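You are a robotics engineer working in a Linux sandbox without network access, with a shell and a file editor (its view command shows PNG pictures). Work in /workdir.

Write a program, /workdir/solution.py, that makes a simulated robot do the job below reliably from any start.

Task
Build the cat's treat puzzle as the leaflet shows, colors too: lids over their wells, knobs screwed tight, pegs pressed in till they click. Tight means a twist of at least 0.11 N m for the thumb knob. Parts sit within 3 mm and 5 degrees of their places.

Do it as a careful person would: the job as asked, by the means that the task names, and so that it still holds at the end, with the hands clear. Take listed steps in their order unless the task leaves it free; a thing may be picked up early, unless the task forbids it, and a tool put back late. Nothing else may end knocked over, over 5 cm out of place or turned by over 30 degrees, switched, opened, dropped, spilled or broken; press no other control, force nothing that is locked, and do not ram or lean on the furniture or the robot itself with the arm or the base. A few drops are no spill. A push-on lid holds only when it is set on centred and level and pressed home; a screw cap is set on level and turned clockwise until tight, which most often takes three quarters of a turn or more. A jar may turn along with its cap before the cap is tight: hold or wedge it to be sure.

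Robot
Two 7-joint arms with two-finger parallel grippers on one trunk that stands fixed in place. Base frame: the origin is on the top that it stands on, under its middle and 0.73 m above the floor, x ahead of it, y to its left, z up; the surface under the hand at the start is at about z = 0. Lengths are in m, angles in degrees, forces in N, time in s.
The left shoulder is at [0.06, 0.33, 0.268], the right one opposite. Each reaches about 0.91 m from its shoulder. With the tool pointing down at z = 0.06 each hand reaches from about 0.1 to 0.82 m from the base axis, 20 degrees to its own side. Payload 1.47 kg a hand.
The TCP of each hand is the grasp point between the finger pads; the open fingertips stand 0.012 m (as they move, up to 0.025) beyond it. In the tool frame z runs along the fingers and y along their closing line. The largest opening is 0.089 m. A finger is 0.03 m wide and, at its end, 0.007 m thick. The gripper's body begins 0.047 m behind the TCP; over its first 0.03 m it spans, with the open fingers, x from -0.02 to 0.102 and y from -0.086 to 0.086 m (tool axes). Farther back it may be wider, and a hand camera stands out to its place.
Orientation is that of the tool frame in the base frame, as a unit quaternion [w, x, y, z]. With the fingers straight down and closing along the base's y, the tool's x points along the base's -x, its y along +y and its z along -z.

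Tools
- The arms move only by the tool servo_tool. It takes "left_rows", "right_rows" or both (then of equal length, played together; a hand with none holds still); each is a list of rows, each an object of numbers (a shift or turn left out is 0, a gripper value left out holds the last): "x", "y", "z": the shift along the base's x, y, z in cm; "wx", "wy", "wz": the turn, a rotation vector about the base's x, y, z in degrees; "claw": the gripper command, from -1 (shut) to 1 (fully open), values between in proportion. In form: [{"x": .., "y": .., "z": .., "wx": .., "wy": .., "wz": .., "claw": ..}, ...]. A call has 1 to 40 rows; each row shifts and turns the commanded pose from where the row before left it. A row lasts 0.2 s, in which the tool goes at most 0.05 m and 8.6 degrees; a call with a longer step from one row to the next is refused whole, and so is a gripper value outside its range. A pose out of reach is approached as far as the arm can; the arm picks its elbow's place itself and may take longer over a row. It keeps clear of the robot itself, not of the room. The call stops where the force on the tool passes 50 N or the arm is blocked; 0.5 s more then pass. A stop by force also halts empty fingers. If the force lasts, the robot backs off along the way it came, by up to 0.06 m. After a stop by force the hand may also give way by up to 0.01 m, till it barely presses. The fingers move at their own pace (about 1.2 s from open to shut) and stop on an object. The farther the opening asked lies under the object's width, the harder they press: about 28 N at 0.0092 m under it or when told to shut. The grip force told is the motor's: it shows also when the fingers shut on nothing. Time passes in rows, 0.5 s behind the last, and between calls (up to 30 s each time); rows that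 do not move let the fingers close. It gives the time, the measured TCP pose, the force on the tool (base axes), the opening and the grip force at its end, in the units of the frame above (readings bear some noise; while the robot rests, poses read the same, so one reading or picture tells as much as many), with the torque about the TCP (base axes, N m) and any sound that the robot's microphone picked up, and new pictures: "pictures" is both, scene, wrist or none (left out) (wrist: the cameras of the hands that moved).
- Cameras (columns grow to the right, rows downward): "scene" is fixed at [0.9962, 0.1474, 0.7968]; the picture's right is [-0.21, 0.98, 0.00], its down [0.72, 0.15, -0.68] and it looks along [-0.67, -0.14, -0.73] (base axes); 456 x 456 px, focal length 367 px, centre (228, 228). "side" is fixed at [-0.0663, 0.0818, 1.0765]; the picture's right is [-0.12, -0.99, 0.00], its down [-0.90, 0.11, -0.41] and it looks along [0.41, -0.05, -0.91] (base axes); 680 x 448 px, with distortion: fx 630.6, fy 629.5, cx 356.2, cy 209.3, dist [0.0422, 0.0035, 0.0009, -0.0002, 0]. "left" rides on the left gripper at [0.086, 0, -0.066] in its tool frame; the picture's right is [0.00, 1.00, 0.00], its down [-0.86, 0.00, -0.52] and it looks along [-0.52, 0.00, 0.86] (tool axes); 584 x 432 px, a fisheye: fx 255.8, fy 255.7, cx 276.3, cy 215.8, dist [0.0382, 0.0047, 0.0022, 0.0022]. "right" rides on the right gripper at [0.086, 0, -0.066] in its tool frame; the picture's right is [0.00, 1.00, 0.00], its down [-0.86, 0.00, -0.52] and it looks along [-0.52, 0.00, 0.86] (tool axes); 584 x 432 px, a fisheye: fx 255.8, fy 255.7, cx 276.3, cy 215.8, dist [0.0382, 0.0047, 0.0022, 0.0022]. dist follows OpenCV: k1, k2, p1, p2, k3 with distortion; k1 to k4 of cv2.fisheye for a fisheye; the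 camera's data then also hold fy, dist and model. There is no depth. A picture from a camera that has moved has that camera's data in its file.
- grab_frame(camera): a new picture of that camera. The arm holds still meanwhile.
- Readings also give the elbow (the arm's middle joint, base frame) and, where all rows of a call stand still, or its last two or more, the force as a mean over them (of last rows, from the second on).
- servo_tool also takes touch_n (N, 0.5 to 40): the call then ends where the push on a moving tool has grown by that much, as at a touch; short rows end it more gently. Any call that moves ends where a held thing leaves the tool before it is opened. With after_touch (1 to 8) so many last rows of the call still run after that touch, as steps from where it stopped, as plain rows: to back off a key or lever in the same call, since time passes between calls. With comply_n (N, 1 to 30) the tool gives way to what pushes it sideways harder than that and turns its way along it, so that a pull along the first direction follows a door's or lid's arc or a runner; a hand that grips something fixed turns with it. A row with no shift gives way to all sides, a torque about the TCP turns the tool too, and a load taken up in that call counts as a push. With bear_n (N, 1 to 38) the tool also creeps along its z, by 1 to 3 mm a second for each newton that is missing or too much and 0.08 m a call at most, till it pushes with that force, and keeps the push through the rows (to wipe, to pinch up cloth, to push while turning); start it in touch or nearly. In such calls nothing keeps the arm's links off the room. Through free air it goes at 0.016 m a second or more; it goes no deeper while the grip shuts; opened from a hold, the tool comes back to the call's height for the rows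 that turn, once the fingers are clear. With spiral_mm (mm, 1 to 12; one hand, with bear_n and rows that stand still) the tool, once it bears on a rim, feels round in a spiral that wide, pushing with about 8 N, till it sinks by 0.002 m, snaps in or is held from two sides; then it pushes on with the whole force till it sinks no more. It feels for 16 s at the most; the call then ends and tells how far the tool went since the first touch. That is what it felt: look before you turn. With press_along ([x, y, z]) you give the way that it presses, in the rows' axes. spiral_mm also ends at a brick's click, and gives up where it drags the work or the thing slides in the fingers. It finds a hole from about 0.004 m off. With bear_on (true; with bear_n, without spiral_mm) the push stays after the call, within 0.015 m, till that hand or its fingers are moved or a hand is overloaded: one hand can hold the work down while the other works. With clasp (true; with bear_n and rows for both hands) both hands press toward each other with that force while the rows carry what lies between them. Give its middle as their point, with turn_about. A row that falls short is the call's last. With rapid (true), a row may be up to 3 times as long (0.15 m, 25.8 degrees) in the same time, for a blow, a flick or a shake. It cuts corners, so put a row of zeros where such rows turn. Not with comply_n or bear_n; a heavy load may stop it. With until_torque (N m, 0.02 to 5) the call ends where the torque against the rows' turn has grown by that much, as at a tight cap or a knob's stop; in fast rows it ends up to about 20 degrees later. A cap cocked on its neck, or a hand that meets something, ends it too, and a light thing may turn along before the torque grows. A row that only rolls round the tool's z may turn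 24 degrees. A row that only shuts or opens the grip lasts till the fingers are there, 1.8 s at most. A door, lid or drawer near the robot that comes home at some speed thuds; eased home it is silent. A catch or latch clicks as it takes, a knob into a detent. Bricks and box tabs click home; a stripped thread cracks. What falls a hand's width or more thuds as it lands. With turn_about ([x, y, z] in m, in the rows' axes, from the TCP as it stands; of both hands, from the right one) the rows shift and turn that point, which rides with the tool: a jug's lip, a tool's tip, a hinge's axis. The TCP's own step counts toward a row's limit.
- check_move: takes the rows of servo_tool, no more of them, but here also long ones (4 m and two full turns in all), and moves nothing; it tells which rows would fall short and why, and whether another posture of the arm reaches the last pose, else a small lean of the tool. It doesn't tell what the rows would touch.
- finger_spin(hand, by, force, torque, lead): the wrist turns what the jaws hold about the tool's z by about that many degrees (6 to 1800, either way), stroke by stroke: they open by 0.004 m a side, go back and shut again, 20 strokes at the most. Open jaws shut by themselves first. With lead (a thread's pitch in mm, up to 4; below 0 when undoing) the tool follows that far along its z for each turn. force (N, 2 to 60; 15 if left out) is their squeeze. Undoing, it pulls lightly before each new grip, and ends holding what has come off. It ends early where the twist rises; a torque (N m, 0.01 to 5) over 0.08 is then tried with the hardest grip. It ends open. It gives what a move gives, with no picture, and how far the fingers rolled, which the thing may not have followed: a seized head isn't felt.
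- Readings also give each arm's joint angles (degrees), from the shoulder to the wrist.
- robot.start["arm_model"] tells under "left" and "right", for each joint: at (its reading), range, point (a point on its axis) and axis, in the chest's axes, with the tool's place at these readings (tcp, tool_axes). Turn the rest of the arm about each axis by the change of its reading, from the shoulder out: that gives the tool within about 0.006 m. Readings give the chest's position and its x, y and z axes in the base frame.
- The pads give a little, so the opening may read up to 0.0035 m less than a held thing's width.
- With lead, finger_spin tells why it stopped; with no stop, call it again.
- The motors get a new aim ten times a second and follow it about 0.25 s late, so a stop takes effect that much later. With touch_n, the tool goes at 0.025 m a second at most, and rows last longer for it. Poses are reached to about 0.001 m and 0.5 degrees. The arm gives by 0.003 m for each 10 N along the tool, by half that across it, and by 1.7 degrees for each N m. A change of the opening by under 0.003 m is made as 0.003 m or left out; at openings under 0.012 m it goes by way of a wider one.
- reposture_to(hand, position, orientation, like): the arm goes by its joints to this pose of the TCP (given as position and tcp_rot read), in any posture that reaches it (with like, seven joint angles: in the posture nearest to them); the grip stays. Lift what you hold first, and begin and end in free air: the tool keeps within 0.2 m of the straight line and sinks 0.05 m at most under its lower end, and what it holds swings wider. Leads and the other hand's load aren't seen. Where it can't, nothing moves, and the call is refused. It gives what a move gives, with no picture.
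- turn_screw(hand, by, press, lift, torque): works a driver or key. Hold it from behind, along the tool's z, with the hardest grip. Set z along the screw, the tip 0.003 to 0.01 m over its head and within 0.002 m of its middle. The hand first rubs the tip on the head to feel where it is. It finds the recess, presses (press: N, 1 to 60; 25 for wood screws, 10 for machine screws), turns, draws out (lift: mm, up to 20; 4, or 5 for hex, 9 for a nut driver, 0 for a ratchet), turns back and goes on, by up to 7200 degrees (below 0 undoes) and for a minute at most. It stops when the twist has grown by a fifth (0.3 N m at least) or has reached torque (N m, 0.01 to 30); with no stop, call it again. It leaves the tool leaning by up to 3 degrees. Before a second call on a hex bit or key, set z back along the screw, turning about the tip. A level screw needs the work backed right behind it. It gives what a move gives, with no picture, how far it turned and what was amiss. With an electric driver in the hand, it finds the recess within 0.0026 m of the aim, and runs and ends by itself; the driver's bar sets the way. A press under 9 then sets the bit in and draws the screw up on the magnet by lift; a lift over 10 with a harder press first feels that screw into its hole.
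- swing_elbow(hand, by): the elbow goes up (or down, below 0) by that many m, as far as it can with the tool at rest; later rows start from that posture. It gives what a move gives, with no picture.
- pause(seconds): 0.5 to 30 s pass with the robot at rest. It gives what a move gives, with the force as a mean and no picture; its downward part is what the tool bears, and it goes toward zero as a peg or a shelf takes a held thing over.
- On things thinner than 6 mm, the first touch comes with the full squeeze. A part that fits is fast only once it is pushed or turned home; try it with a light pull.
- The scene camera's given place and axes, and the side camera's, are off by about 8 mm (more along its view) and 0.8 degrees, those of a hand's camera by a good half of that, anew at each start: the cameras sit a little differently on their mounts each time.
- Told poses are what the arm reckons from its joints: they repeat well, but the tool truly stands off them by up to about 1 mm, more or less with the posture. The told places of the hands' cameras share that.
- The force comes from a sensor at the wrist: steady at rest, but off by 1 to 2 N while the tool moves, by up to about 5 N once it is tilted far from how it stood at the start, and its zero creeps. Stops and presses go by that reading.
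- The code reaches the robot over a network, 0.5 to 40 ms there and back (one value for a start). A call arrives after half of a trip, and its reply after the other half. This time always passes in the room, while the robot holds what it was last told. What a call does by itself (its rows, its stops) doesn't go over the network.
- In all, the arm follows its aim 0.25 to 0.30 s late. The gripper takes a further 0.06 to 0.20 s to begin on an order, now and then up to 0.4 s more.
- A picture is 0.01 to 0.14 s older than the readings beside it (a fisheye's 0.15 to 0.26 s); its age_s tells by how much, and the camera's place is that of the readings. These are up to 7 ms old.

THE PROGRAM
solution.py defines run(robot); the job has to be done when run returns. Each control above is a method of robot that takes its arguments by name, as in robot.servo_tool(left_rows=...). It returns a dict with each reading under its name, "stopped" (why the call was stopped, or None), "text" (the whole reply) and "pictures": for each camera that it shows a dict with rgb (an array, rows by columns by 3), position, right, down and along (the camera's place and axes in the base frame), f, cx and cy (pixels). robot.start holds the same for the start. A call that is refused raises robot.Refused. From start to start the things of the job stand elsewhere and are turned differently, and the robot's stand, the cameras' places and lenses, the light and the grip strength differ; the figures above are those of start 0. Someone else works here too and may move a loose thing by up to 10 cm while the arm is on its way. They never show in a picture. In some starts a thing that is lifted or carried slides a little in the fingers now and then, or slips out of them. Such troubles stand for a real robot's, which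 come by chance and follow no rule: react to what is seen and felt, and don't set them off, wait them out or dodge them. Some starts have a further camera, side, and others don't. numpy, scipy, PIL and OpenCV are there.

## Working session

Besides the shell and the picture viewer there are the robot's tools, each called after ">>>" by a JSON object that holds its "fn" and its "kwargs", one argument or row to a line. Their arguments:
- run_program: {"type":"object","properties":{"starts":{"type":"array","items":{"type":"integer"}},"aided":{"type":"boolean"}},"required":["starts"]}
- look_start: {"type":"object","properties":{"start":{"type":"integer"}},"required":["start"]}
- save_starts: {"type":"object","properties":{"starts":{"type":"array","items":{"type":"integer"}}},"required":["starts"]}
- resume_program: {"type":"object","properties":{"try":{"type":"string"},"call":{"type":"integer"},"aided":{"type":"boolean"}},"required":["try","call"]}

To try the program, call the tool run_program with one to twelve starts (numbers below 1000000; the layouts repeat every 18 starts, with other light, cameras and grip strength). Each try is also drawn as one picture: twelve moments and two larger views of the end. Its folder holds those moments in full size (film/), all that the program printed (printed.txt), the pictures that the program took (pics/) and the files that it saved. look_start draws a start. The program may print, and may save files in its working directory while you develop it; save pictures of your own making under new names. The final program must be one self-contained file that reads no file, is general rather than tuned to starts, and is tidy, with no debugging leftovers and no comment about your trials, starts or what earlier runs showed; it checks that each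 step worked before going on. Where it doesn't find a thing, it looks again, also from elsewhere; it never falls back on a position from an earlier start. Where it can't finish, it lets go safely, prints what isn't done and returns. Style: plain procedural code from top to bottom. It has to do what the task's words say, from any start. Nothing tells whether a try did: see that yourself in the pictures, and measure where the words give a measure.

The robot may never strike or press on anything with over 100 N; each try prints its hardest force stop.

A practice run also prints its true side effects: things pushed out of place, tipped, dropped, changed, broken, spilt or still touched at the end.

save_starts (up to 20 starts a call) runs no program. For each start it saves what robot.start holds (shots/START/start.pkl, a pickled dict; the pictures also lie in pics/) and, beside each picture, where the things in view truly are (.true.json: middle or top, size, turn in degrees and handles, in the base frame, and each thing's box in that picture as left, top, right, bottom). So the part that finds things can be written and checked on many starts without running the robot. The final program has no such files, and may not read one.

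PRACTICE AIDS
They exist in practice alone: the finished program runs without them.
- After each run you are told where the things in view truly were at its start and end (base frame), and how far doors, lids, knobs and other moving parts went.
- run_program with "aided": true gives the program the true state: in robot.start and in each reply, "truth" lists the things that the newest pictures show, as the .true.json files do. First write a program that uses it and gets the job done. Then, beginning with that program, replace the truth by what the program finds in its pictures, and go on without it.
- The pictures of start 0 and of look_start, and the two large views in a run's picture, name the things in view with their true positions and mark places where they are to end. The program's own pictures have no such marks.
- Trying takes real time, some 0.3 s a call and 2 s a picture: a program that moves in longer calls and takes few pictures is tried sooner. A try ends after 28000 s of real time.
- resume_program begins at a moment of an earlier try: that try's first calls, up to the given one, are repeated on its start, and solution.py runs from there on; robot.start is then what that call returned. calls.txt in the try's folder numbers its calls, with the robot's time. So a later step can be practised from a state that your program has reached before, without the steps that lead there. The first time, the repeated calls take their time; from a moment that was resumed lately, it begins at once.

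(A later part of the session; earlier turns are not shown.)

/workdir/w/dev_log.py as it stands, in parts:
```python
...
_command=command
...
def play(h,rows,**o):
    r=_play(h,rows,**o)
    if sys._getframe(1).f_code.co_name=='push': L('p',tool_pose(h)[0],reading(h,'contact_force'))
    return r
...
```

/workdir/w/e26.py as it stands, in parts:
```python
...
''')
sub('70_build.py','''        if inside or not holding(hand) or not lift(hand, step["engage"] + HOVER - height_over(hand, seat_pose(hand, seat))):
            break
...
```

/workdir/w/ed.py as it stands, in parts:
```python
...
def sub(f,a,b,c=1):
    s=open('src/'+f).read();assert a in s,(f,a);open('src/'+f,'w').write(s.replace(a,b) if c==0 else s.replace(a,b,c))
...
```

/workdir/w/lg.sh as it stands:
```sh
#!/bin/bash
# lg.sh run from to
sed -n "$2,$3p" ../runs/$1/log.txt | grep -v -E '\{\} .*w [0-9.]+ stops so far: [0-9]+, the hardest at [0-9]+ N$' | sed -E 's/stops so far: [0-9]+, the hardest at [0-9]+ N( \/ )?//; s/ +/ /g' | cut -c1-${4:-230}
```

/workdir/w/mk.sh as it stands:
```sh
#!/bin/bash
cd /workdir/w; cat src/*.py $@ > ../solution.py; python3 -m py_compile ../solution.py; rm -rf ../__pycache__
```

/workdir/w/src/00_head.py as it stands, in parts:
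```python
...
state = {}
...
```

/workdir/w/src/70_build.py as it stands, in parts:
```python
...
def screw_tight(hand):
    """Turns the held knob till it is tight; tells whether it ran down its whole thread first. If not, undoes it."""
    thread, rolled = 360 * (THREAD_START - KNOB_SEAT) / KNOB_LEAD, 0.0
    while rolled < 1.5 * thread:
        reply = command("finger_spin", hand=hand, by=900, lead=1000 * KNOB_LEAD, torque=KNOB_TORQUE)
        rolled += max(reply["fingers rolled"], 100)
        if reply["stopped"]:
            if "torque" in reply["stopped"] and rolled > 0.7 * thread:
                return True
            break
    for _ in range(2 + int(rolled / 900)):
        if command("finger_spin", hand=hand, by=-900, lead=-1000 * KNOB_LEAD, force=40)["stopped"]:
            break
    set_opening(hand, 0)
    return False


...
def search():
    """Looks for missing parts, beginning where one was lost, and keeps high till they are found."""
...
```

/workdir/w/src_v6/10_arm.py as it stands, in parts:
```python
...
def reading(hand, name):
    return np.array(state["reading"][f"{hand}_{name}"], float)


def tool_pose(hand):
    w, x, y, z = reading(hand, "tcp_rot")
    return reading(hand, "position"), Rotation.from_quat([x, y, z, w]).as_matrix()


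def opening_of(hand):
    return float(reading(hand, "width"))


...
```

```bash
cd /workdir/w && for r in 017_start1405 017_start1410 019_start1506; do n=$(grep -n "shut on nothing" ../runs/$r/log.txt | head -1 | cut -d: -f1); echo == $r; ./lg.sh $r $((n-20)) $((n+10)) 210 | grep -E "measure_grip|fitted_across|height_over|servo_tool|finger_spin|FOUND|close_on"; done; echo; cat ../runs/02[13]*/log.txt | grep -B8 "> screw_tight" | grep -E "height_over|TOUCH" | awk '/TOUCH/{t=$0; getline; print substr(t,index(t,"F ["),24), $NF}' | head -40
```

```text
== 017_start1405
 259 461.4 fit fitted_across [0.53] 19 moved [ 0.2 -0.7 0.2] [0. 0. 0.]
 259 461.4 fit fitted_across [0.54] 20 moved [ 0.2 -0.7 0.2] [ 1.3 -0. 0. ]
 259 461.4 measure_grip True grip [-14.8366 -0.0896 26.4388] axis [ 0.8672 0.0028 -0.498 ] x [-0.0022 -1. -0.0095]
 262 464.1 height_over 13.5
 263 465.4 * servo_tool left {'touch_n': 4} [0.3169 0.1384 0.0801] F [-0.6 1.5 0. ] w 0.0268 stopped in row 4 (left hand): TOUCH
 263 465.4 height_over 7.4
 263 465.4 height_over 7.4
 263 465.4 height_over 7.4
 264 510.2 * finger_spin left {'hand': 'left', 'by': 900, 'lead': 1.25, 'torque': 0.16} [0.3424 0.136 0.1053] F [-0.5 1.4 -0.4] w 0.0 fingers rolled: 0.0 / strokes: 0 / stopped: the grip shut on nothing
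 265 512.3 * finger_spin left {'hand': 'left', 'by': -900, 'lead': -1.25, 'force': 40} [0.3424 0.1359 0.1053] F [-0.5 1.5 -0.3] w 0.0 fingers rolled: 0.0 / strokes: 0 / stopped: the jaws are shut, and hold noth
 280 536.5 FOUND <white knob [0.3155 0.1211 0.06 ] tilt85.9 yaw80.7> 0.57
== 017_start1410
 231 421.7 * servo_tool right {'comply_n': 2} [0.3586 0.1413 0.0763] F [ 0.9 -0.1 -0.3] w 0.0314 
 232 423.4 * servo_tool right {'touch_n': 4} [0.3592 0.1406 0.0973] F [ 1.1 -0.3 -0.3] w 0.0314 
 233 426.4 * servo_tool right {} [0.3628 0.143 0.1125] F [ 0.9 -0.3 0.1] w 0.0314 right hand out of reach, approached as far as the arm can: row 11 (row 11: joint 1, 7 at its end (1 is at the shoulder); short b
 237 441.2 fit fitted_across [0.37] 8 moved [1.3 2.4 0.7] [-0. 0. -0.]
 237 441.2 fit fitted_across [0.39] 9 moved [1.2 2.9 0.8] [ 5.9 0.1 -0. ]
 237 441.2 measure_grip True grip [-14.0294 0.7375 28.7409] axis [ 0.8682 0.0031 -0.4962] x [-0.0081 0.9999 -0.0079]
 240 443.7 height_over 13.9
 241 445.5 * servo_tool right {'touch_n': 4} [0.3663 0.1546 0.0688] F [ 1. -0.2 -0.4] w 0.0314 
 241 445.5 height_over -4.6
 241 445.5 height_over -4.6
 241 445.5 height_over -4.6
 242 475.6 * finger_spin right {'hand': 'right', 'by': 900, 'lead': 1.25, 'torque': 0.16} [0.3646 0.1534 0.0721] F [ 1.2 -0.4 0.1] w 0.0 fingers rolled: 40.0 / strokes: 1 / stopped: the grip shut on nothing
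 243 477.7 * finger_spin right {'hand': 'right', 'by': -900, 'lead': -1.25, 'force': 40} [0.3646 0.1535 0.0721] F [ 1.2 -0.2 0.1] w 0.0 fingers rolled: 0.0 / strokes: 0 / stopped: the jaws are shut, and hold no
 253 495.4 FOUND <white knob [0.3398 0.1844 0.044 ] tilt2.3 yaw-11.2> 0.56
== 019_start1506
 132 214.5 fit fitted_across [0.28] 1 moved [ 0.4 -0.4 -0.4] [0. 0. 0.]
 132 214.5 fit fitted_across [0.28] 1 moved [ 0.3 -0.5 -0.5] [1.8 0. 0. ]
 132 214.5 measure_grip True grip [ 0.5049 -0. 29.0089] axis [ 0.0043 -0.0004 -1. ] x [ 0.8671 -0.4981 0.0039]
 133 215.5 height_over 13.9
 134 216.7 * servo_tool right {'touch_n': 4} [0.3671 0.1741 0.0828] F [ 0.7 0.6 -3.3] w 0.0272 stopped in row 3 (right hand): TOUCH
 134 216.7 height_over 7.9
 134 216.7 height_over 7.9
 134 216.7 height_over 7.9
 135 233.2 * finger_spin right {'hand': 'right', 'by': 900, 'lead': 1.25, 'torque': 0.16} [0.3677 0.1726 0.0847] F [0. 0.1 0.3] w 0.0 fingers rolled: 0.0 / strokes: 0 / stopped: the grip shut on nothing
 136 235.2 * finger_spin right {'hand': 'right', 'by': -900, 'lead': -1.25, 'force': 40} [0.3677 0.1726 0.0847] F [0. 0.1 0.2] w 0.0 fingers rolled: 0.0 / strokes: 0 / stopped: the jaws are shut, and hold nothi
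 146 252.2 FOUND <white knob [0.3698 0.2486 0.0198] tilt0.2 yaw-8.4> 0.65

F [-0.4  0.2  0.7] w 0.0 7.5
F [-0.1 -0.1  0. ] w 0.0 7.1
F [-0.5 -0.2  1. ] w 0.0 6.8
F [-0.4  0.3  0.4] w 0.0 5.6
F [-0.2  0.1  0.2] w 0.0 6.9
F [ 0.9 -0.6 -0.1] w 0.0 8.4
F [0.  0.3 0.7] w 0.0281 6.9
F [0.1 0.4 0.6] w 0.0279 7.8
F [0.4 0.4 0.7] w 0.0279 7.6
F [0.2 0.  0.8] w 0.0274 7.9
F [ 0.1 -0.2  0. ] w 0.0 7.8
F [-0.1 -0.6  0.4] w 0.0 7.0
F [0.4 0.  0.9] w 0.0275 6.9
F [0.1 0.2 0.8] w 0.0281 8.0
F [ 0.7  1.8 -3.7] w 0.0 7.6
F [-0.4  0.1  0.4] w 0.0 7.1
F [ 1.6  2.3 -3.8] w 0.0 6.9
F [-0.4 -0.5  0.5] w 0.0 7.0
F [-0.1  0.2  0.6] w 0.0 7.7
F [0.1 0.7 0.6] w 0.0272 7.8
F [0.1 0.  0.7] w 0.0276 6.8
F [-0.6 -0.1  0.2] w 0.0 7.2
F [ 0.1 -0.4  1. ] w 0.0 6.6
F [ 0.1 -0.3  1.1] w 0.0 7.5
```

```bash
cd /workdir/w && python3 - <<'E'
import glob,re
for f in sorted(glob.glob('../runs/0[12][0-9]_*/log.txt')):
    L=open(f).read().split('\n')
    for i,l in enumerate(L):
        if '> screw_tight' in l:
            t=[x for x in L[i-12:i] if 'servo_tool' in x]
            if not t: continue
            t=t[-1]
            F=[float(x) for x in re.search(r'F \[(.*?)\]',t).group(1).split()]
            h=[x.split()[-1] for x in L[i-4:i] if 'height_over' in x]
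            res=next(x for x in L[i:] if '< screw_tight' in x).split()[4]
            rolled=[(re.search(r'rolled: ([-\d.]+)',x).group(1),re.search(r'strokes: (\d+)',x).group(1)) for x in L[i:i+5] if 'rolled' in x]
            if F[2]<-1 or res!='True' or abs(F[0])+abs(F[1])>2: print(f.split('/')[2],L[i].split()[0],F,h[-1:],res,rolled)
E
```

```text
013_start1 176 [-1.0, -1.3, 0.6] ['6.5'] True [('571.0', '7'), ('900.0', '6'), ('679.0', '6')]
013_start8 150 [6.9, 9.3, 4.1] ['8.2'] True [('900.0', '6'), ('900.0', '6'), ('347.0', '4')]
015_start11 144 [-0.2, -1.5, -3.3] ['7.0'] True [('581.0', '7'), ('900.0', '6'), ('744.0', '7')]
017_start1405 263 [-0.6, 1.5, 0.0] ['7.4'] False [('0.0', '0'), ('0.0', '0')]
017_start1405 416 [-0.8, -0.8, 0.6] ['5.5'] False [('300.0', '2'), ('0.0', '0')]
017_start1405 523 [-1.2, 0.9, 1.2] ['7.4'] False [('1.0', '2'), ('-105.0', '3')]
017_start1410 227 [1.2, -0.1, 0.7] ['7.3'] False [('1.0', '2'), ('-141.0', '3')]
017_start1410 241 [1.0, -0.2, -0.4] ['-4.6'] False [('40.0', '1'), ('0.0', '0')]
018_start1403 380 [1.6, -0.8, -0.2] ['6.9'] True [('900.0', '7'), ('900.0', '7'), ('298.0', '4')]
018_start1504 145 [-0.6, 0.5, -4.0] ['6.8'] True [('900.0', '7'), ('900.0', '6'), ('448.0', '5')]
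019_start1502 177 [-0.9, 1.3, -2.7] ['7.1'] True [('900.0', '6'), ('900.0', '6'), ('408.0', '5')]
019_start1506 134 [0.7, 0.6, -3.3] ['7.9'] False [('0.0', '0'), ('0.0', '0')]
020_start1502 177 [1.5, 1.3, -3.0] ['7.1'] True [('900.0', '6'), ('900.0', '6'), ('361.0', '4')]
020_start1509 143 [0.9, 0.0, -2.3] ['7.7'] True [('900.0', '7'), ('900.0', '7'), ('452.0', '6')]
023_start13 196 [0.7, 1.8, -3.7] ['7.6'] True [('900.0', '6'), ('900.0', '6'), ('330.0', '4')]
023_start15 184 [1.6, 2.3, -3.8] ['6.9'] False [('150.0', '2'), ('0.0', '0')]
```

```bash
cd /workdir/w && cat > dev_k.py <<'E'
VARIANT='plain'
def run(robot):
  try:
    state.update(robot=robot,reading=robot.start,heard='')
    def c(name,**a):
        r=_command(name,**a)
        print(name,{k:v for k,v in a.items() if 'rows' not in k},tool_pose('right')[0],'F',reading('right','contact_force'),'T',reading('right','ft_torque'),'w',opening_of('right'),r['stopped'],r.get('fingers rolled'))
        return r
    def knobs():
        T=_command('grab_frame',camera='scene')['truth'];print('   ',[(t['centre'],t['tilt']) for t in T if 'knob' in t['name']])
    knobs()
    if VARIANT=='bear':
        c('servo_tool',right_rows=[{}]*4,bear_n=3);knobs()
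    if VARIANT=='comply':
        c('servo_tool',right_rows=[{}]*4,comply_n=1);knobs()
    c('finger_spin',hand='right',by=450,lead=1.25,torque=0.16);knobs()
  except Exception: print(traceback.format_exc())
E
./mk.sh dev_log.py dev_k.py; sed -n 183,186p ../runs/023_start15/calls.txt
```

```text
183 456.8 s servo_tool
184 458.1 s servo_tool
185 478.7 s finger_spin
186 480.7 s finger_spin
```

>>> {"fn": "resume_program", "kwargs": {
  "try": "023_start15",
  "call": 184,
  "aided": true
}}

```text
start 15: the program ran to its end; ended at 479 s after 3 calls; force stops 0; side effects: none; picture: runs/025_start15/film.png
truly, at the start (base frame, m): treat cup middle [0.228, -0.049, 0.028], turned 100.0 degrees; treat cup middle [0.193, 0.266, 0.028], turned 94.0 degrees; treat cup middle [0.215, 0.059, 0.028], turned 130.0 degrees; swivel lid middle [0.41, -0.198, 0.015], turned 131.0 degrees; swivel lid middle [0.537, -0.35, 0.015], turned -55.0 degrees; forked post middle [0.475, 0.35, 0.059], turned -90.0 degrees; forked post middle [0.475, 0.28, 0.059], turned -90.0 degrees; tipping drum middle [0.335, 0.335, 0.045], turned 11.0 degrees; tall peg middle [0.517, -0.122, 0.018], turned 154.0 degrees; short peg middle [0.318, -0.382, 0.009], turned 74.0 degrees; short peg middle [0.511, -0.236, 0.018], turned 171.0 degrees; tall peg middle [0.557, -0.254, 0.015], turned -32.0 degrees; thumb knob middle [0.187, 0.134, 0.019], turned -161.0 degrees; thumb knob middle [0.236, -0.292, 0.019], turned 47.0 degrees; puzzle base middle [0.365, 0.05, 0.033], turned -90.0 degrees; blue project board middle [0.36, 0.05, 0.013], turned -90.0 degrees
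truly, at the end (base frame, m): treat cup middle [0.228, -0.049, 0.028], turned 100.0 degrees; treat cup middle [0.193, 0.266, 0.028], turned 94.0 degrees; treat cup middle [0.215, 0.059, 0.028], turned 130.0 degrees; swivel lid middle [0.367, 0.149, 0.04], turned -90.0 degrees; swivel lid middle [0.391, 0.072, 0.04], turned -11.0 degrees; forked post middle [0.475, 0.35, 0.059], turned -90.0 degrees; forked post middle [0.475, 0.28, 0.059], turned -90.0 degrees; tipping drum middle [0.335, 0.335, 0.045], turned 11.0 degrees; tall peg middle [0.517, -0.122, 0.018], turned 154.0 degrees; short peg middle [0.318, -0.382, 0.009], turned 74.0 degrees; short peg middle [0.511, -0.236, 0.018], turned 171.0 degrees; tall peg middle [0.558, -0.254, 0.015], turned -32.0 degrees; thumb knob middle [0.367, 0.173, 0.057], turned 170.0 degrees; thumb knob middle [0.442, 0.321, 0.023], turned 75.0 degrees; puzzle base middle [0.365, 0.051, 0.033], turned -90.0 degrees; blue project board middle [0.36, 0.05, 0.013], turned -90.0 degrees
    [([0.367, 0.173, 0.057], 0), ([0.367, 0.076, 0.064], 0)]
finger_spin {'hand': 'right', 'by': 450, 'lead': 1.25, 'torque': 0.16} [0.3646 0.0736 0.0854] F [-0.3  0.6 -0.2] T [-0.09 -0.03 -0.01] w 0.0 the grip shut on nothing 150.0
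    [([0.367, 0.173, 0.057], 0), ([0.442, 0.321, 0.023], 90)]
```

```bash
cd /workdir/w && sed -i "s/^VARIANT=.*/VARIANT='bear'/" dev_k.py && ./mk.sh dev_log.py dev_k.py
```

```text
(no output)
```

>>> {"fn": "resume_program", "kwargs": {
  "try": "023_start15",
  "call": 184,
  "aided": true
}}

```text
start 15: the program ran to its end; ended at 489 s after 5 calls; force stops 0; side effects: none; picture: runs/026_start15/film.png
truly, at the start (base frame, m): treat cup middle [0.228, -0.049, 0.028], turned 100.0 degrees; treat cup middle [0.193, 0.266, 0.028], turned 94.0 degrees; treat cup middle [0.215, 0.059, 0.028], turned 130.0 degrees; swivel lid middle [0.41, -0.198, 0.015], turned 131.0 degrees; swivel lid middle [0.537, -0.35, 0.015], turned -55.0 degrees; forked post middle [0.475, 0.35, 0.059], turned -90.0 degrees; forked post middle [0.475, 0.28, 0.059], turned -90.0 degrees; tipping drum middle [0.335, 0.335, 0.045], turned 11.0 degrees; tall peg middle [0.517, -0.122, 0.018], turned 154.0 degrees; short peg middle [0.318, -0.382, 0.009], turned 74.0 degrees; short peg middle [0.511, -0.236, 0.018], turned 171.0 degrees; tall peg middle [0.557, -0.254, 0.015], turned -32.0 degrees; thumb knob middle [0.187, 0.134, 0.019], turned -161.0 degrees; thumb knob middle [0.236, -0.292, 0.019], turned 47.0 degrees; puzzle base middle [0.365, 0.05, 0.033], turned -90.0 degrees; blue project board middle [0.36, 0.05, 0.013], turned -90.0 degrees
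truly, at the end (base frame, m): treat cup middle [0.228, -0.049, 0.028], turned 100.0 degrees; treat cup middle [0.193, 0.266, 0.028], turned 94.0 degrees; treat cup middle [0.215, 0.059, 0.028], turned 130.0 degrees; swivel lid middle [0.367, 0.149, 0.04], turned -90.0 degrees; swivel lid middle [0.368, 0.052, 0.04], turned -90.0 degrees; forked post middle [0.475, 0.35, 0.059], turned -90.0 degrees; forked post middle [0.475, 0.28, 0.059], turned -90.0 degrees; tipping drum middle [0.335, 0.335, 0.045], turned 11.0 degrees; tall peg middle [0.517, -0.122, 0.018], turned 154.0 degrees; short peg middle [0.318, -0.382, 0.009], turned 74.0 degrees; short peg middle [0.511, -0.236, 0.018], turned 171.0 degrees; tall peg middle [0.558, -0.254, 0.015], turned -32.0 degrees; thumb knob middle [0.367, 0.173, 0.057], turned 170.0 degrees; thumb knob middle [0.367, 0.076, 0.063], turned 30.0 degrees; puzzle base middle [0.365, 0.051, 0.033], turned -90.0 degrees; blue project board middle [0.36, 0.05, 0.013], turned -90.0 degrees
    [([0.367, 0.173, 0.057], 0), ([0.367, 0.076, 0.064], 0)]
servo_tool {'bear_n': 3} [0.3671 0.0759 0.0839] F [-1.5 -1.6  4.2] T [-0.09  0.    0.  ] w 0.0272 None None
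    [([0.367, 0.173, 0.057], 0), ([0.368, 0.076, 0.064], 0)]
finger_spin {'hand': 'right', 'by': 450, 'lead': 1.25, 'torque': 0.16} [0.3679 0.076  0.0827] F [ 0.   0.4 -0.3] T [-0.06  0.    0.  ] w 0.0416 None 450.0
    [([0.367, 0.173, 0.057], 0), ([0.367, 0.076, 0.063], 0)]
```

```bash
cd /workdir/w && cat > dev_k.py <<'E'
def run(robot):
  try:
    state.update(robot=robot,reading=robot.start,heard='')
    H='right'
    def c(name,**a):
        r=_command(name,**a)
        print(name,{k:v for k,v in a.items() if 'rows' not in k},tool_pose(H)[0],'F',reading(H,'contact_force'),'T',reading(H,'ft_torque'),'w',opening_of(H),r['stopped'],r.get('fingers rolled'))
        return r
    def knobs():
        T=_command('grab_frame',camera='scene')['truth'];print('   ',reading(H,'contact_force'),[(t['centre'],t['tilt'],t['yaw']) for t in T if 'knob' in t['name']][-1:])
    for _ in range(5): knobs()
    c('pause',seconds=1)
    c('servo_tool',right_rows=[{}]*4,bear_n=3)
    for _ in range(5): knobs()
    c('pause',seconds=1)
    c('servo_tool',right_rows=[{'wz':-8}]*4,bear_n=3)
    for _ in range(3): knobs()
    c('finger_spin',hand='right',by=450,lead=1.25,torque=0.16);knobs()
  except Exception: print(traceback.format_exc())
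E
./mk.sh dev_log.py dev_k.py
```

```text
(no output)
```

>>> {"fn": "resume_program", "kwargs": {
  "try": "023_start15",
  "call": 184,
  "aided": true
}}

```text
start 15: the program ran to its end; ended at 493 s after 19 calls; force stops 0; side effects: none; picture: runs/027_start15/film.png
truly, at the start (base frame, m): treat cup middle [0.228, -0.049, 0.028], turned 100.0 degrees; treat cup middle [0.193, 0.266, 0.028], turned 94.0 degrees; treat cup middle [0.215, 0.059, 0.028], turned 130.0 degrees; swivel lid middle [0.41, -0.198, 0.015], turned 131.0 degrees; swivel lid middle [0.537, -0.35, 0.015], turned -55.0 degrees; forked post middle [0.475, 0.35, 0.059], turned -90.0 degrees; forked post middle [0.475, 0.28, 0.059], turned -90.0 degrees; tipping drum middle [0.335, 0.335, 0.045], turned 11.0 degrees; tall peg middle [0.517, -0.122, 0.018], turned 154.0 degrees; short peg middle [0.318, -0.382, 0.009], turned 74.0 degrees; short peg middle [0.511, -0.236, 0.018], turned 171.0 degrees; tall peg middle [0.557, -0.254, 0.015], turned -32.0 degrees; thumb knob middle [0.187, 0.134, 0.019], turned -161.0 degrees; thumb knob middle [0.236, -0.292, 0.019], turned 47.0 degrees; puzzle base middle [0.365, 0.05, 0.033], turned -90.0 degrees; blue project board middle [0.36, 0.05, 0.013], turned -90.0 degrees
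truly, at the end (base frame, m): treat cup middle [0.228, -0.049, 0.028], turned 100.0 degrees; treat cup middle [0.193, 0.266, 0.028], turned 94.0 degrees; treat cup middle [0.215, 0.059, 0.028], turned 130.0 degrees; swivel lid middle [0.367, 0.149, 0.04], turned -90.0 degrees; swivel lid middle [0.368, 0.052, 0.04], turned -90.0 degrees; forked post middle [0.475, 0.35, 0.059], turned -90.0 degrees; forked post middle [0.475, 0.28, 0.059], turned -90.0 degrees; tipping drum middle [0.335, 0.335, 0.045], turned 11.0 degrees; tall peg middle [0.517, -0.122, 0.018], turned 154.0 degrees; short peg middle [0.318, -0.382, 0.009], turned 74.0 degrees; short peg middle [0.511, -0.236, 0.018], turned 171.0 degrees; tall peg middle [0.558, -0.254, 0.015], turned -32.0 degrees; thumb knob middle [0.368, 0.173, 0.057], turned 170.0 degrees; thumb knob middle [0.367, 0.076, 0.063], turned -2.0 degrees; puzzle base middle [0.365, 0.051, 0.033], turned -90.0 degrees; blue project board middle [0.36, 0.05, 0.013], turned -90.0 degrees
    [ 1.6  2.3 -3.8] [([0.367, 0.076, 0.064], 0, 121.0)]
    [ 1.6  2.3 -3.8] [([0.367, 0.076, 0.064], 0, 121.0)]
    [ 1.6  2.3 -3.8] [([0.367, 0.076, 0.064], 0, 121.0)]
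    [ 1.6  2.3 -3.8] [([0.367, 0.076, 0.064], 0, 121.0)]
    [ 1.6  2.3 -3.8] [([0.367, 0.076, 0.064], 0, 121.0)]
pause {'seconds': 1} [0.3672 0.0757 0.085 ] F [-1.3 -1.  -0.8] T [-0.07  0.07  0.  ] w 0.0272 None None
servo_tool {'bear_n': 3} [0.3672 0.0758 0.0838] F [-2.1 -2.3  3.8] T [-0.1   0.05  0.  ] w 0.0272 None None
    [-2.1 -2.3  3.8] [([0.368, 0.076, 0.064], 0, 121.0)]
    [-2.1 -2.3  3.8] [([0.368, 0.076, 0.064], 0, 121.0)]
    [-2.1 -2.3  3.8] [([0.368, 0.076, 0.064], 0, 121.0)]
    [-2.1 -2.3  3.8] [([0.368, 0.076, 0.064], 0, 121.0)]
    [-2.1 -2.3  3.8] [([0.368, 0.076, 0.064], 0, 121.0)]
pause {'seconds': 1} [0.3672 0.0758 0.0838] F [-2.1 -2.3  3.8] T [-0.1   0.04  0.  ] w 0.0272 None None
servo_tool {'bear_n': 3} [0.3669 0.0759 0.0837] F [-3.9 -2.2  3.1] T [-0.14  0.11  0.01] w 0.0272 None None
    [-3.9 -2.2  3.1] [([0.367, 0.076, 0.064], 0, 89.0)]
    [-3.9 -2.2  3.1] [([0.367, 0.076, 0.064], 0, 89.0)]
    [-3.9 -2.2  3.1] [([0.367, 0.076, 0.064], 0, 89.0)]
finger_spin {'hand': 'right', 'by': 450, 'lead': 1.25, 'torque': 0.16} [0.3677 0.0759 0.082 ] F [-0.1  0.7 -0.2] T [-0.11 -0.01  0.  ] w 0.0416 None 450.0
    [-0.1  0.7 -0.2] [([0.367, 0.076, 0.063], 0, -2.0)]
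```

```bash
cd /workdir/w && cat > e27.py <<'E'
from ed import *
sub('70_build.py','''    """Turns the held knob till it is tight; tells whether it ran down its whole thread first. If not, undoes it."""
''','''    """Presses the held knob lightly onto its thread and turns it till it is tight.

    Tells whether it ran down the whole thread first. If not, undoes it.
    """
    play(hand, [{}] * 4, bear_n=3)
''')
E
python3 e27.py; cat > dev_k.py <<'E'
def run(robot):
  try:
    state.update(robot=robot,reading=robot.start,heard='')
    H='right'
    def c(name,**a):
        r=_command(name,**a)
        print(name,{k:v for k,v in a.items() if 'rows' not in k},tool_pose(H)[0],'F',reading(H,'contact_force'),'T',reading(H,'ft_torque'),'w',opening_of(H),r['stopped'],r.get('fingers rolled'))
        return r
    def knobs():
        T=_command('grab_frame',camera='scene')['truth'];print('   ',reading(H,'contact_force'),[(t['centre'],t['tilt'],t['yaw']) for t in T if 'knob' in t['name']])
    c('servo_tool',right_rows=[{}]*4,bear_n=3)
    c('finger_spin',hand='right',by=450,lead=1.25,torque=0.16);knobs()
  except Exception: print(traceback.format_exc())
E
./mk.sh dev_log.py dev_k.py; sed -n 133,135p ../runs/019_start1506/calls.txt
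```

```text
133 215.5 s servo_tool
134 216.7 s servo_tool
135 233.2 s finger_spin
```

>>> {"fn": "resume_program", "kwargs": {
  "try": "019_start1506",
  "call": 134,
  "aided": true
}}

```text
start 1506: the program ran to its end; ended at 256 s after 3 calls; force stops 0; side effects: none; picture: runs/028_start1506/film.png
truly, at the start (base frame, m): treat cup middle [0.187, 0.255, 0.028], turned 114.0 degrees; treat cup middle [0.311, 0.465, 0.025], turned 177.0 degrees; treat cup middle [0.211, 0.418, 0.028], turned -89.0 degrees; swivel lid middle [0.322, -0.221, 0.015], turned 102.0 degrees; swivel lid middle [0.358, -0.365, 0.012], turned 40.0 degrees; forked post middle [0.475, 0.35, 0.059], turned -90.0 degrees; forked post middle [0.475, 0.28, 0.059], turned -90.0 degrees; tipping drum middle [0.522, 0.432, 0.045], turned -84.0 degrees; tall peg middle [0.521, -0.142, 0.018], turned 155.0 degrees; short peg middle [0.386, -0.239, 0.018], turned 142.0 degrees; short peg middle [0.417, -0.182, 0.018], turned 88.0 degrees; tall peg middle [0.538, -0.274, 0.018], turned 171.0 degrees; thumb knob middle [0.251, -0.157, 0.019], turned -132.0 degrees; thumb knob middle [0.265, -0.298, 0.019], turned 47.0 degrees; puzzle base middle [0.365, 0.05, 0.033], turned -90.0 degrees; blue project board middle [0.36, 0.05, 0.013], turned -90.0 degrees
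truly, at the end (base frame, m): treat cup middle [0.187, 0.255, 0.028], turned 114.0 degrees; treat cup middle [0.311, 0.465, 0.025], turned 177.0 degrees; treat cup middle [0.211, 0.418, 0.028], turned -89.0 degrees; swivel lid middle [0.367, 0.148, 0.04], turned -91.0 degrees; swivel lid middle [0.367, 0.051, 0.04], turned -91.0 degrees; forked post middle [0.475, 0.35, 0.059], turned -90.0 degrees; forked post middle [0.475, 0.28, 0.059], turned -90.0 degrees; tipping drum middle [0.522, 0.432, 0.045], turned -84.0 degrees; tall peg middle [0.521, -0.142, 0.018], turned 155.0 degrees; short peg middle [0.386, -0.239, 0.018], turned 142.0 degrees; short peg middle [0.417, -0.182, 0.018], turned 88.0 degrees; tall peg middle [0.538, -0.274, 0.018], turned 171.0 degrees; thumb knob middle [0.367, 0.172, 0.063], turned 76.0 degrees; thumb knob middle [0.265, -0.298, 0.019], turned 47.0 degrees; puzzle base middle [0.365, 0.05, 0.033], turned -90.0 degrees; blue project board middle [0.36, 0.05, 0.013], turned -90.0 degrees
servo_tool {'bear_n': 3} [0.3678 0.1744 0.0829] F [-0.4 -0.8  3.3] T [0.01 0.04 0.  ] w 0.0272 None None
finger_spin {'hand': 'right', 'by': 450, 'lead': 1.25, 'torque': 0.16} [0.3673 0.1727 0.0814] F [0.1 0.2 0.2] T [-0.04  0.    0.02] w 0.0412 None 450.0
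    [0.1 0.2 0.2] [([0.367, 0.172, 0.063], 0, 76.0), ([0.265, -0.298, 0.019], 0, 47.0)]
```

```bash
cd /workdir/w; ls; cat mk.sh; cat ev.sh; cat dev_log.py; wc -l src/*.py
```

```text
a.py
b.py
ba.py
base.py
cal0.pkl
cal_all.pkl
data0.pkl
data12.pkl
data5.pkl
dev_collect.py
dev_e1.py
dev_e2.py
dev_e3.py
dev_e4.py
dev_e5.py
dev_goals.py
dev_k.py
dev_log.py
dev_post.py
dev_r8.py
dev_r8b.py
dev_res.py
dr.sh
e1.py
e10.py
e11.py
e12.py
e13.py
e14.py
e15.py
e16.py
e17.py
e18.py
e19.py
e2.py
e20.py
e21.py
e22.py
e23.py
e24.py
e25.py
e26.py
e27.py
e3.py
e4.py
e5.py
ed.py
ev.sh
fing.pkl
geo.py
grips.py
inhand.pkl
kin.py
lg.sh
lib.py
mk.sh
mont.py
o1
o2
sets.py
shapefit.py
src
src_v1
src_v2
src_v3
src_v4
src_v5
src_v6
t1.py
t10.py
t11.py
t12.py
t13.py
t14.py
t15.py
t2.py
t20.py
t21.py
t22.py
t23.py
t24.py
t25.py
t26.py
t27.py
t28.py
t29.py
t3.py
t30.py
t31.py
t32.py
t33.py
t4.py
t40.py
t41.py
t42.py
t43.py
t44.py
t45.py
t46.py
t47.py
t48.py
t49.py
t5.py
t50.py
t51.py
t52.py
t53.py
t54.py
t55.py
t56.py
t57.py
t58.py
t59.py
t6.py
t60.py
t61.py
t62.py
t63.py
t64.py
t65.py
t66.py
t67.py
t7.py
t70.py
t71.py
t72.py
t73.py
t74.py
t75.py
t76.py
t77.py
t78.py
t79.py
t8.py
t80.py
t81.py
t82.py
t83.py
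t84.py
t85.py
t86.py
t87.py
t88.py
t89.py
t9.py
t90.py
v.png
v0.png
v12.png
v2.png
v5.png
v_cup.png
v_drum.png
v_knob.png
v_lid.png
v_post.png
vs.pkl
wide0.pkl
wide1.pkl
#!/bin/bash
cd /workdir/w; cat src/*.py $@ > ../solution.py; python3 -m py_compile ../solution.py; rm -rf ../__pycache__
#!/bin/bash
# notable events
for r in "$@"; do echo "== $r"; grep -n -E "VERDICT|SUPPRESSED|TIGHT|NO WAY|LAID|FORCED|DOUBT |> build|> put_down|> make_room|> sweep_out|> push_lid|out of reach|> search|FORGET|DOUBTED|SHORT|False|< pick None|< line_up None|find_base_again|spiral|heard: [^s]|left the tool|passed its limit|blocked|Traceback|Error" ../runs/$r/log.txt | sed -E "s/stops so far: [0-9]+, the hardest at [0-9]+ N( \/ )?//; s/ +/ /g; s/, 'press_along': \[0, 0, -1\]//; s/\* servo_tool//; s/cpu[0-9.]+//" | awk '/> build/{b=$0;next}{if(b)print substr(b,1,60);b="";print "   " substr($0,1,150)}'; done

# ---- development logging
import pickle,time,traceback,os,re
def tilt_of(a): return angle_between(a,UP)
np.set_printoptions(precision=4,suppress=True,linewidth=200)
LOG=open('log.txt','w');DEPTH=[0];NCALL=[0];VIEWS=[];TRUTH=[None]
def L(*a):
    LOG.write(f"{NCALL[0]:4d} {state['reading']['time']:6.1f} "+'  '*DEPTH[0]+' '.join(str(x) for x in a)+'\n');LOG.flush()
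def brief(x):
    if isinstance(x,dict):
        if 'rgb' in x: return f"view{x.get('n')}"
        if 'use' in x: return f"<{x['use']} w{x['width']} c{x['cost']:.2f} room{x.get('room',0)*1000:.1f} op{x.get('opening',0):.3f}>"
        if 'engage' in x: return f"<step {x['kind']} {x['colour']} {x['seat'][0]}>"
        if 'kind' in x: return f"<{x['colour']} {x['kind']} {middle_of(x)} tilt{tilt_of(x['pose'][1][:,2]):.1f} yaw{heading(x['pose'][1][:,0]):.1f}>"
    if isinstance(x,tuple) and len(x)==2 and getattr(x[1],'shape',0)==(3,3): return f"[{x[0]} tilt{180-tilt_of(x[1][:,2]):.1f} yaw{heading(-x[1][:,0]):.1f}]"
    if isinstance(x,(list,tuple)): return '('+','.join(brief(y) for y in x)+')'
    return str(x)
def logged(name,after=None):
    f=globals()[name]
    def g(*a,**k):
        t=time.process_time();L('>',name,brief(a));DEPTH[0]+=1
        try: r=f(*a,**k)
        finally: DEPTH[0]-=1
        L('<',name,brief(r),f'cpu{time.process_time()-t:.1f}',after(*a) if after else '');return r
    globals()[name]=g
def brieflog(name,after):
    f=globals()[name]
    def g(*a,**k):
        r=f(*a,**k);s=after(r,*a,**k)
        if s: L(name,s)
        return r
    globals()[name]=g
_command=command
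def command(name,**a):
    r=_command(name,**a);NCALL[0]+=1
    h=a.get('hand') or ('left' if 'left_rows' in a else 'right')
    extra=[l for l in r['text'].split('\n') if not l.startswith(('left_','right_','time','chest','truth','stops so far')) and 'joints allow' not in l]
    if 'truth' in r: TRUTH[0]=r['truth']
    o={k:v for k,v in a.items() if 'rows' not in k}
    if name not in('grab_frame','pause','check_move'):
        J=reading(h,'joint angles');E=easy_joints(h,tool_pose(h));open('joints.txt','a').write(f"{NCALL[0]} {h} {J.round().tolist()} easy {E is not None and E.round().tolist()} elbow {reading(h,'elbow').round(2).tolist()} {brief(tool_pose(h))}\n")
    if name not in('grab_frame','pause','check_move') and (o or r['stopped'] or len(extra)>0):
        L('*',name,h,o,tool_pose(h)[0],'F',reading(h,'contact_force'),'w',opening_of(h),' / '.join(extra)[:420].replace('the force on the tool changed by as much as was asked; the commanded pose now lies on the row\'s line, as far along as the tool got','TOUCH'))
    return r
_shoot=shoot
def shoot(hand):
    v=_shoot(hand);v['n']=len(VIEWS);VIEWS.append(0)
    d={k:x for k,x in v.items() if k!='rgb'};d['truth']=TRUTH[0];d['call']=NCALL[0];d['rgb']=cv2.imencode('.png',v['rgb'])[1]
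    pickle.dump((d,{k:x for k,x in state.items() if k not in('robot','reading','faults','steps')}),open(f"view{v['n']}.pkl",'wb'));L('shoot',hand,v['n']);return v
def gripinfo(h,*a):
    p=state['held'].get(h)
    if p is None: return ''
    return f"grip {p['grip'][0]*1000} axis {p['grip'][1][:,2]} x {p['grip'][1][:,0]}"
for n in('build','pick','hand_over','put_down','set_in','line_up','lower_in','search','read_leaflet','survey','screw_tight','press_home','sits_right','find_base_again','lift'): logged(n)
brieflog('route',lambda r,h,g,o:f'TIGHT {h} {r[0]*1000:.1f} top {r[1][0][0][2]:.2f}' if r[0]<0.006 else '')
brieflog('doubt',lambda r,p:'DOUBT '+brief(p))
logged('close_on',gripinfo)
brieflog('measure_grip',lambda r,h,v:f"{r} {gripinfo(h)}")
brieflog('measure_base',lambda r,v:f"{r} {state['base'][0]} {turn_between(np.eye(3),state['base'][1]).round(2)}")
brieflog('best_grasp',lambda r,h,p,*a,**k:f"{h} {brief(p)} {brief(r)} "+(brief(chained(p['pose'],r['pose'])) if r else ''))
brieflog('confirmed',lambda r,p,v:f"{r} {brief(p)}")
brieflog('travel',lambda r,h,g,*a:'' if r else f"SHORT {h} {brief(g)} {brief(tool_pose(h))} {reading(h,'joint angles')}")
brieflog('height_over',lambda r,h,g:f'{r*1000:.1f}')
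logged('push')
_play=play
def play(h,rows,**o):
    r=_play(h,rows,**o)
    if sys._getframe(1).f_code.co_name=='push': L('p',tool_pose(h)[0],reading(h,'contact_force'))
    return r
_fitted=fitted
def fitted(part,views,*a,**k):
    r=_fitted(part,views,*a,**k);c=sys._getframe(1).f_code.co_name
    if c in('fitted_across','sits_right','confirmed') or c=='best_fit' and sys._getframe(2).f_code.co_name in('confirmed','sits_right'):
        L('fit',c,np.round(r['scores'],2),round(r['evidence']),'moved',((middle_of(r)-middle_of(part))*1000).round(1),turn_between(part['pose'][1],r['pose'][1]).round(1))
    return r
import sys
_fit_rims=fit_rims
def fit_rims(views,pose,rims,usable,*a):
    r=_fit_rims(views,pose,rims,usable,*a)
    L('rims',[len(e[0]) for e in r[1]],'of',[int((sampled(m,pixels_of(v,placed(r[0],rims[0])))>.99).sum()) for v,m in zip(views,usable)]);return r
_forget=forget
def forget(p): L('FORGET',brief(p));_forget(p)
_take_stock=take_stock
def take_stock(views,fallen=False):
    before=list(state['parts']);_take_stock(views,fallen)
    for p in state['parts']:
        if not any(p is q for q in before): L('FOUND',brief(p),round(p['score'],2))
        if p.get('doubted'): L('DOUBTED',brief(p))
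class _Sup:
    def __init__(s,*e): s.e=e
    def __enter__(s): pass
    def __exit__(s,t,v,tb):
        if t and issubclass(t,s.e): L('SUPPRESSED',''.join(traceback.format_exception(t,v,tb))[-700:]);return True
import types
contextlib=types.SimpleNamespace(suppress=_Sup)
NAMES={'treat cup':'cup','swivel lid':'lid','forked post':'post','tipping drum':'drum','tall peg':'tall peg','short peg':'short peg','thumb knob':'knob'}
HIGH={'lid':.040,'knob':.057,'cup':.039,'short peg':.047,'tall peg':.056,'post':.070,'drum':.096}
STEPS=[]
_steps_for=steps_for
def verdict():
    T=command('grab_frame',camera='scene').get('truth')
    if not T: return
    base=state['base'];bad=[]
    for s in STEPS:
        c=[t for t in T if NAMES.get(t['name'])==s['kind']]
        if not c: bad.append(s['kind']+' unseen');continue
        want=placed(chained(base,s['seat']),KINDS[s['kind']]['middle']);want[2]=HIGH[s['kind']]
        t=min(c,key=lambda t:np.linalg.norm(want-t['centre']));e=(t['centre']-want)*1000
        dy=wrapped(t['yaw']-heading(base[1][:,0])-90,180) if s['kind'] in('lid','post','drum') else 0
        if np.abs(e[:2]).max()>2.5 or abs(e[2])>1.3 or t['tilt']>3.5 or abs(dy)>3.5: bad.append(f"{s['kind']} {e.round(1)} tilt{t['tilt']} dy{dy:.0f}")
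    L('VERDICT','OK' if not bad and all(s['done'] for s in STEPS) else 'BAD',bad,[s['kind'] for s in STEPS if not s['done']])
START=int((re.findall(r'start(\d+)',os.getcwd()) or [0])[-1])
MODE=START//100 if 900<=START<1600 else 0
ONLY={10:('lid','knob'),11:('cup',),12:('post','drum'),13:('short peg','tall peg'),14:('lid','knob','cup'),15:None if START%2 else ('lid','knob')}.get(MODE)
RNG=np.random.default_rng(START);DROPPED=[]
def steps_for(*a):
    STEPS[:]=[s for s in _steps_for(*a) if ONLY is None or s['kind'] in ONLY];L('PLAN',a)
    if MODE==14: upset()
    return list(STEPS)
_go=go
def go(hand,goal,opening=None):
    p=state['held'].get(hand)
    key=(CURRENT[0],sys._getframe(2).f_code.co_name)
    if MODE and MODE<14 and p is not None and key[1]!='put_down' and DROPPED.count(key)<1 and (MODE!=9 or not any(k[0]==key[0] for k in DROPPED)):
        DROPPED.append(key)
        if RNG.random()<((0.3 if 'peg' in p['kind'] else 0.6) if MODE==9 else 0.7 if 'peg' in p['kind'] or key[1]=='hand_over' else 1):
            rows=rows_through([tool_pose(hand),*route(hand,goal,opening)[1]],0.025,7.0);k=RNG.integers(len(rows))
            rows[k]['claw']=claw_for(p['width']+0.008);play(hand,rows[:k+3]);L('FORCED DROP',brief(follow(hand)));set_opening(hand,0);return 'dropped'
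    r=_go(hand,goal,opening)
    if r=='no clear way': L('NO WAY',hand,brief(goal))
    return r
CURRENT=[None]
_build=build
def build(step): CURRENT[0]=id(step);return _build(step)
_grasps_of=grasps_of
def lay(part):
    s=KINDS[part['kind']]
    return [grasp_at(r,tip,s['width'],'tip',0,way) for way in ring(1.0,count=24) for r,tip in slanting_grasps(s,way,30)]
def stand_on_head(part):
    s=KINDS[part['kind']];d=unit(-part['pose'][1][2]*[1,1,0])
    return [grasp_at(ON_HEAD@r,ON_HEAD@tip+s['height']*UP,s['width'],'tip',0,UP) for r,tip in slanting_grasps(s,ON_HEAD@d,60)]
def force(part,step,gen):
    global grasps_of
    grasps_of=gen;c=choice_for(part,step);g=None
    if c: park(OTHER[c[1]]);g=pick(c[1],part,step,c[2])
    grasps_of=_grasps_of
    if g: put_down(c[1],step);L('LAID',brief(part))
    return g
def upset():
    S={s['kind']:s for s in STEPS}
    for kind in('knob','cup'):
        n=0
        for p in [p for p in state['parts'] if p['kind']==kind]:
            if n<2 and force(p,S[kind],lay):
                if n==0: force(p,S[kind],stand_on_head)
                n+=1;state['lost at']=middle_of(p);forget(p);search()
_run=run
def run(robot):
    try: _run(robot);verdict()
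    except Exception: L(traceback.format_exc());print(traceback.format_exc())
    L('CWD',os.getcwd(),'maxrss',__import__('resource').getrusage(0).ru_maxrss//1024)
for n in('make_room','close_lid','push_lid'): logged(n)
brieflog('swing_of',lambda r,l,v:f"{r}")
_close_lids=close_lids
def close_lids():
    if MODE==15 and all(s['done'] for s in STEPS):
        for p in [p for p in state['parts'] if p['kind']=='lid']:
            h='left' if middle_of(p)[1]>0 else 'right';park(OTHER[h]);push_lid(h,p,RNG.choice([-1,1])*RNG.uniform(6,20 if START%2 else 40));set_base(state['base'])
    return _close_lids()
for n in('sweep_out',): logged(n)
brieflog('push_along',lambda r,h,p,s:f"{r} {brief(p)}")
   217 src/00_head.py
    94 src/05_kinds.py
   161 src/10_arm.py
   209 src/20_cam.py
   272 src/30_scene.py
   244 src/40_parts.py
   192 src/45_find.py
    59 src/50_leaflet.py
   472 src/60_grasp.py
   358 src/70_build.py
  2278 total
```

```bash
cd /workdir/w; ./mk.sh dev_log.py; wc -l ../solution.py; ls ../runs | tail -5
```

```text
2449 ../solution.py
024_start8
025_start15
026_start15
027_start15
028_start1506
```

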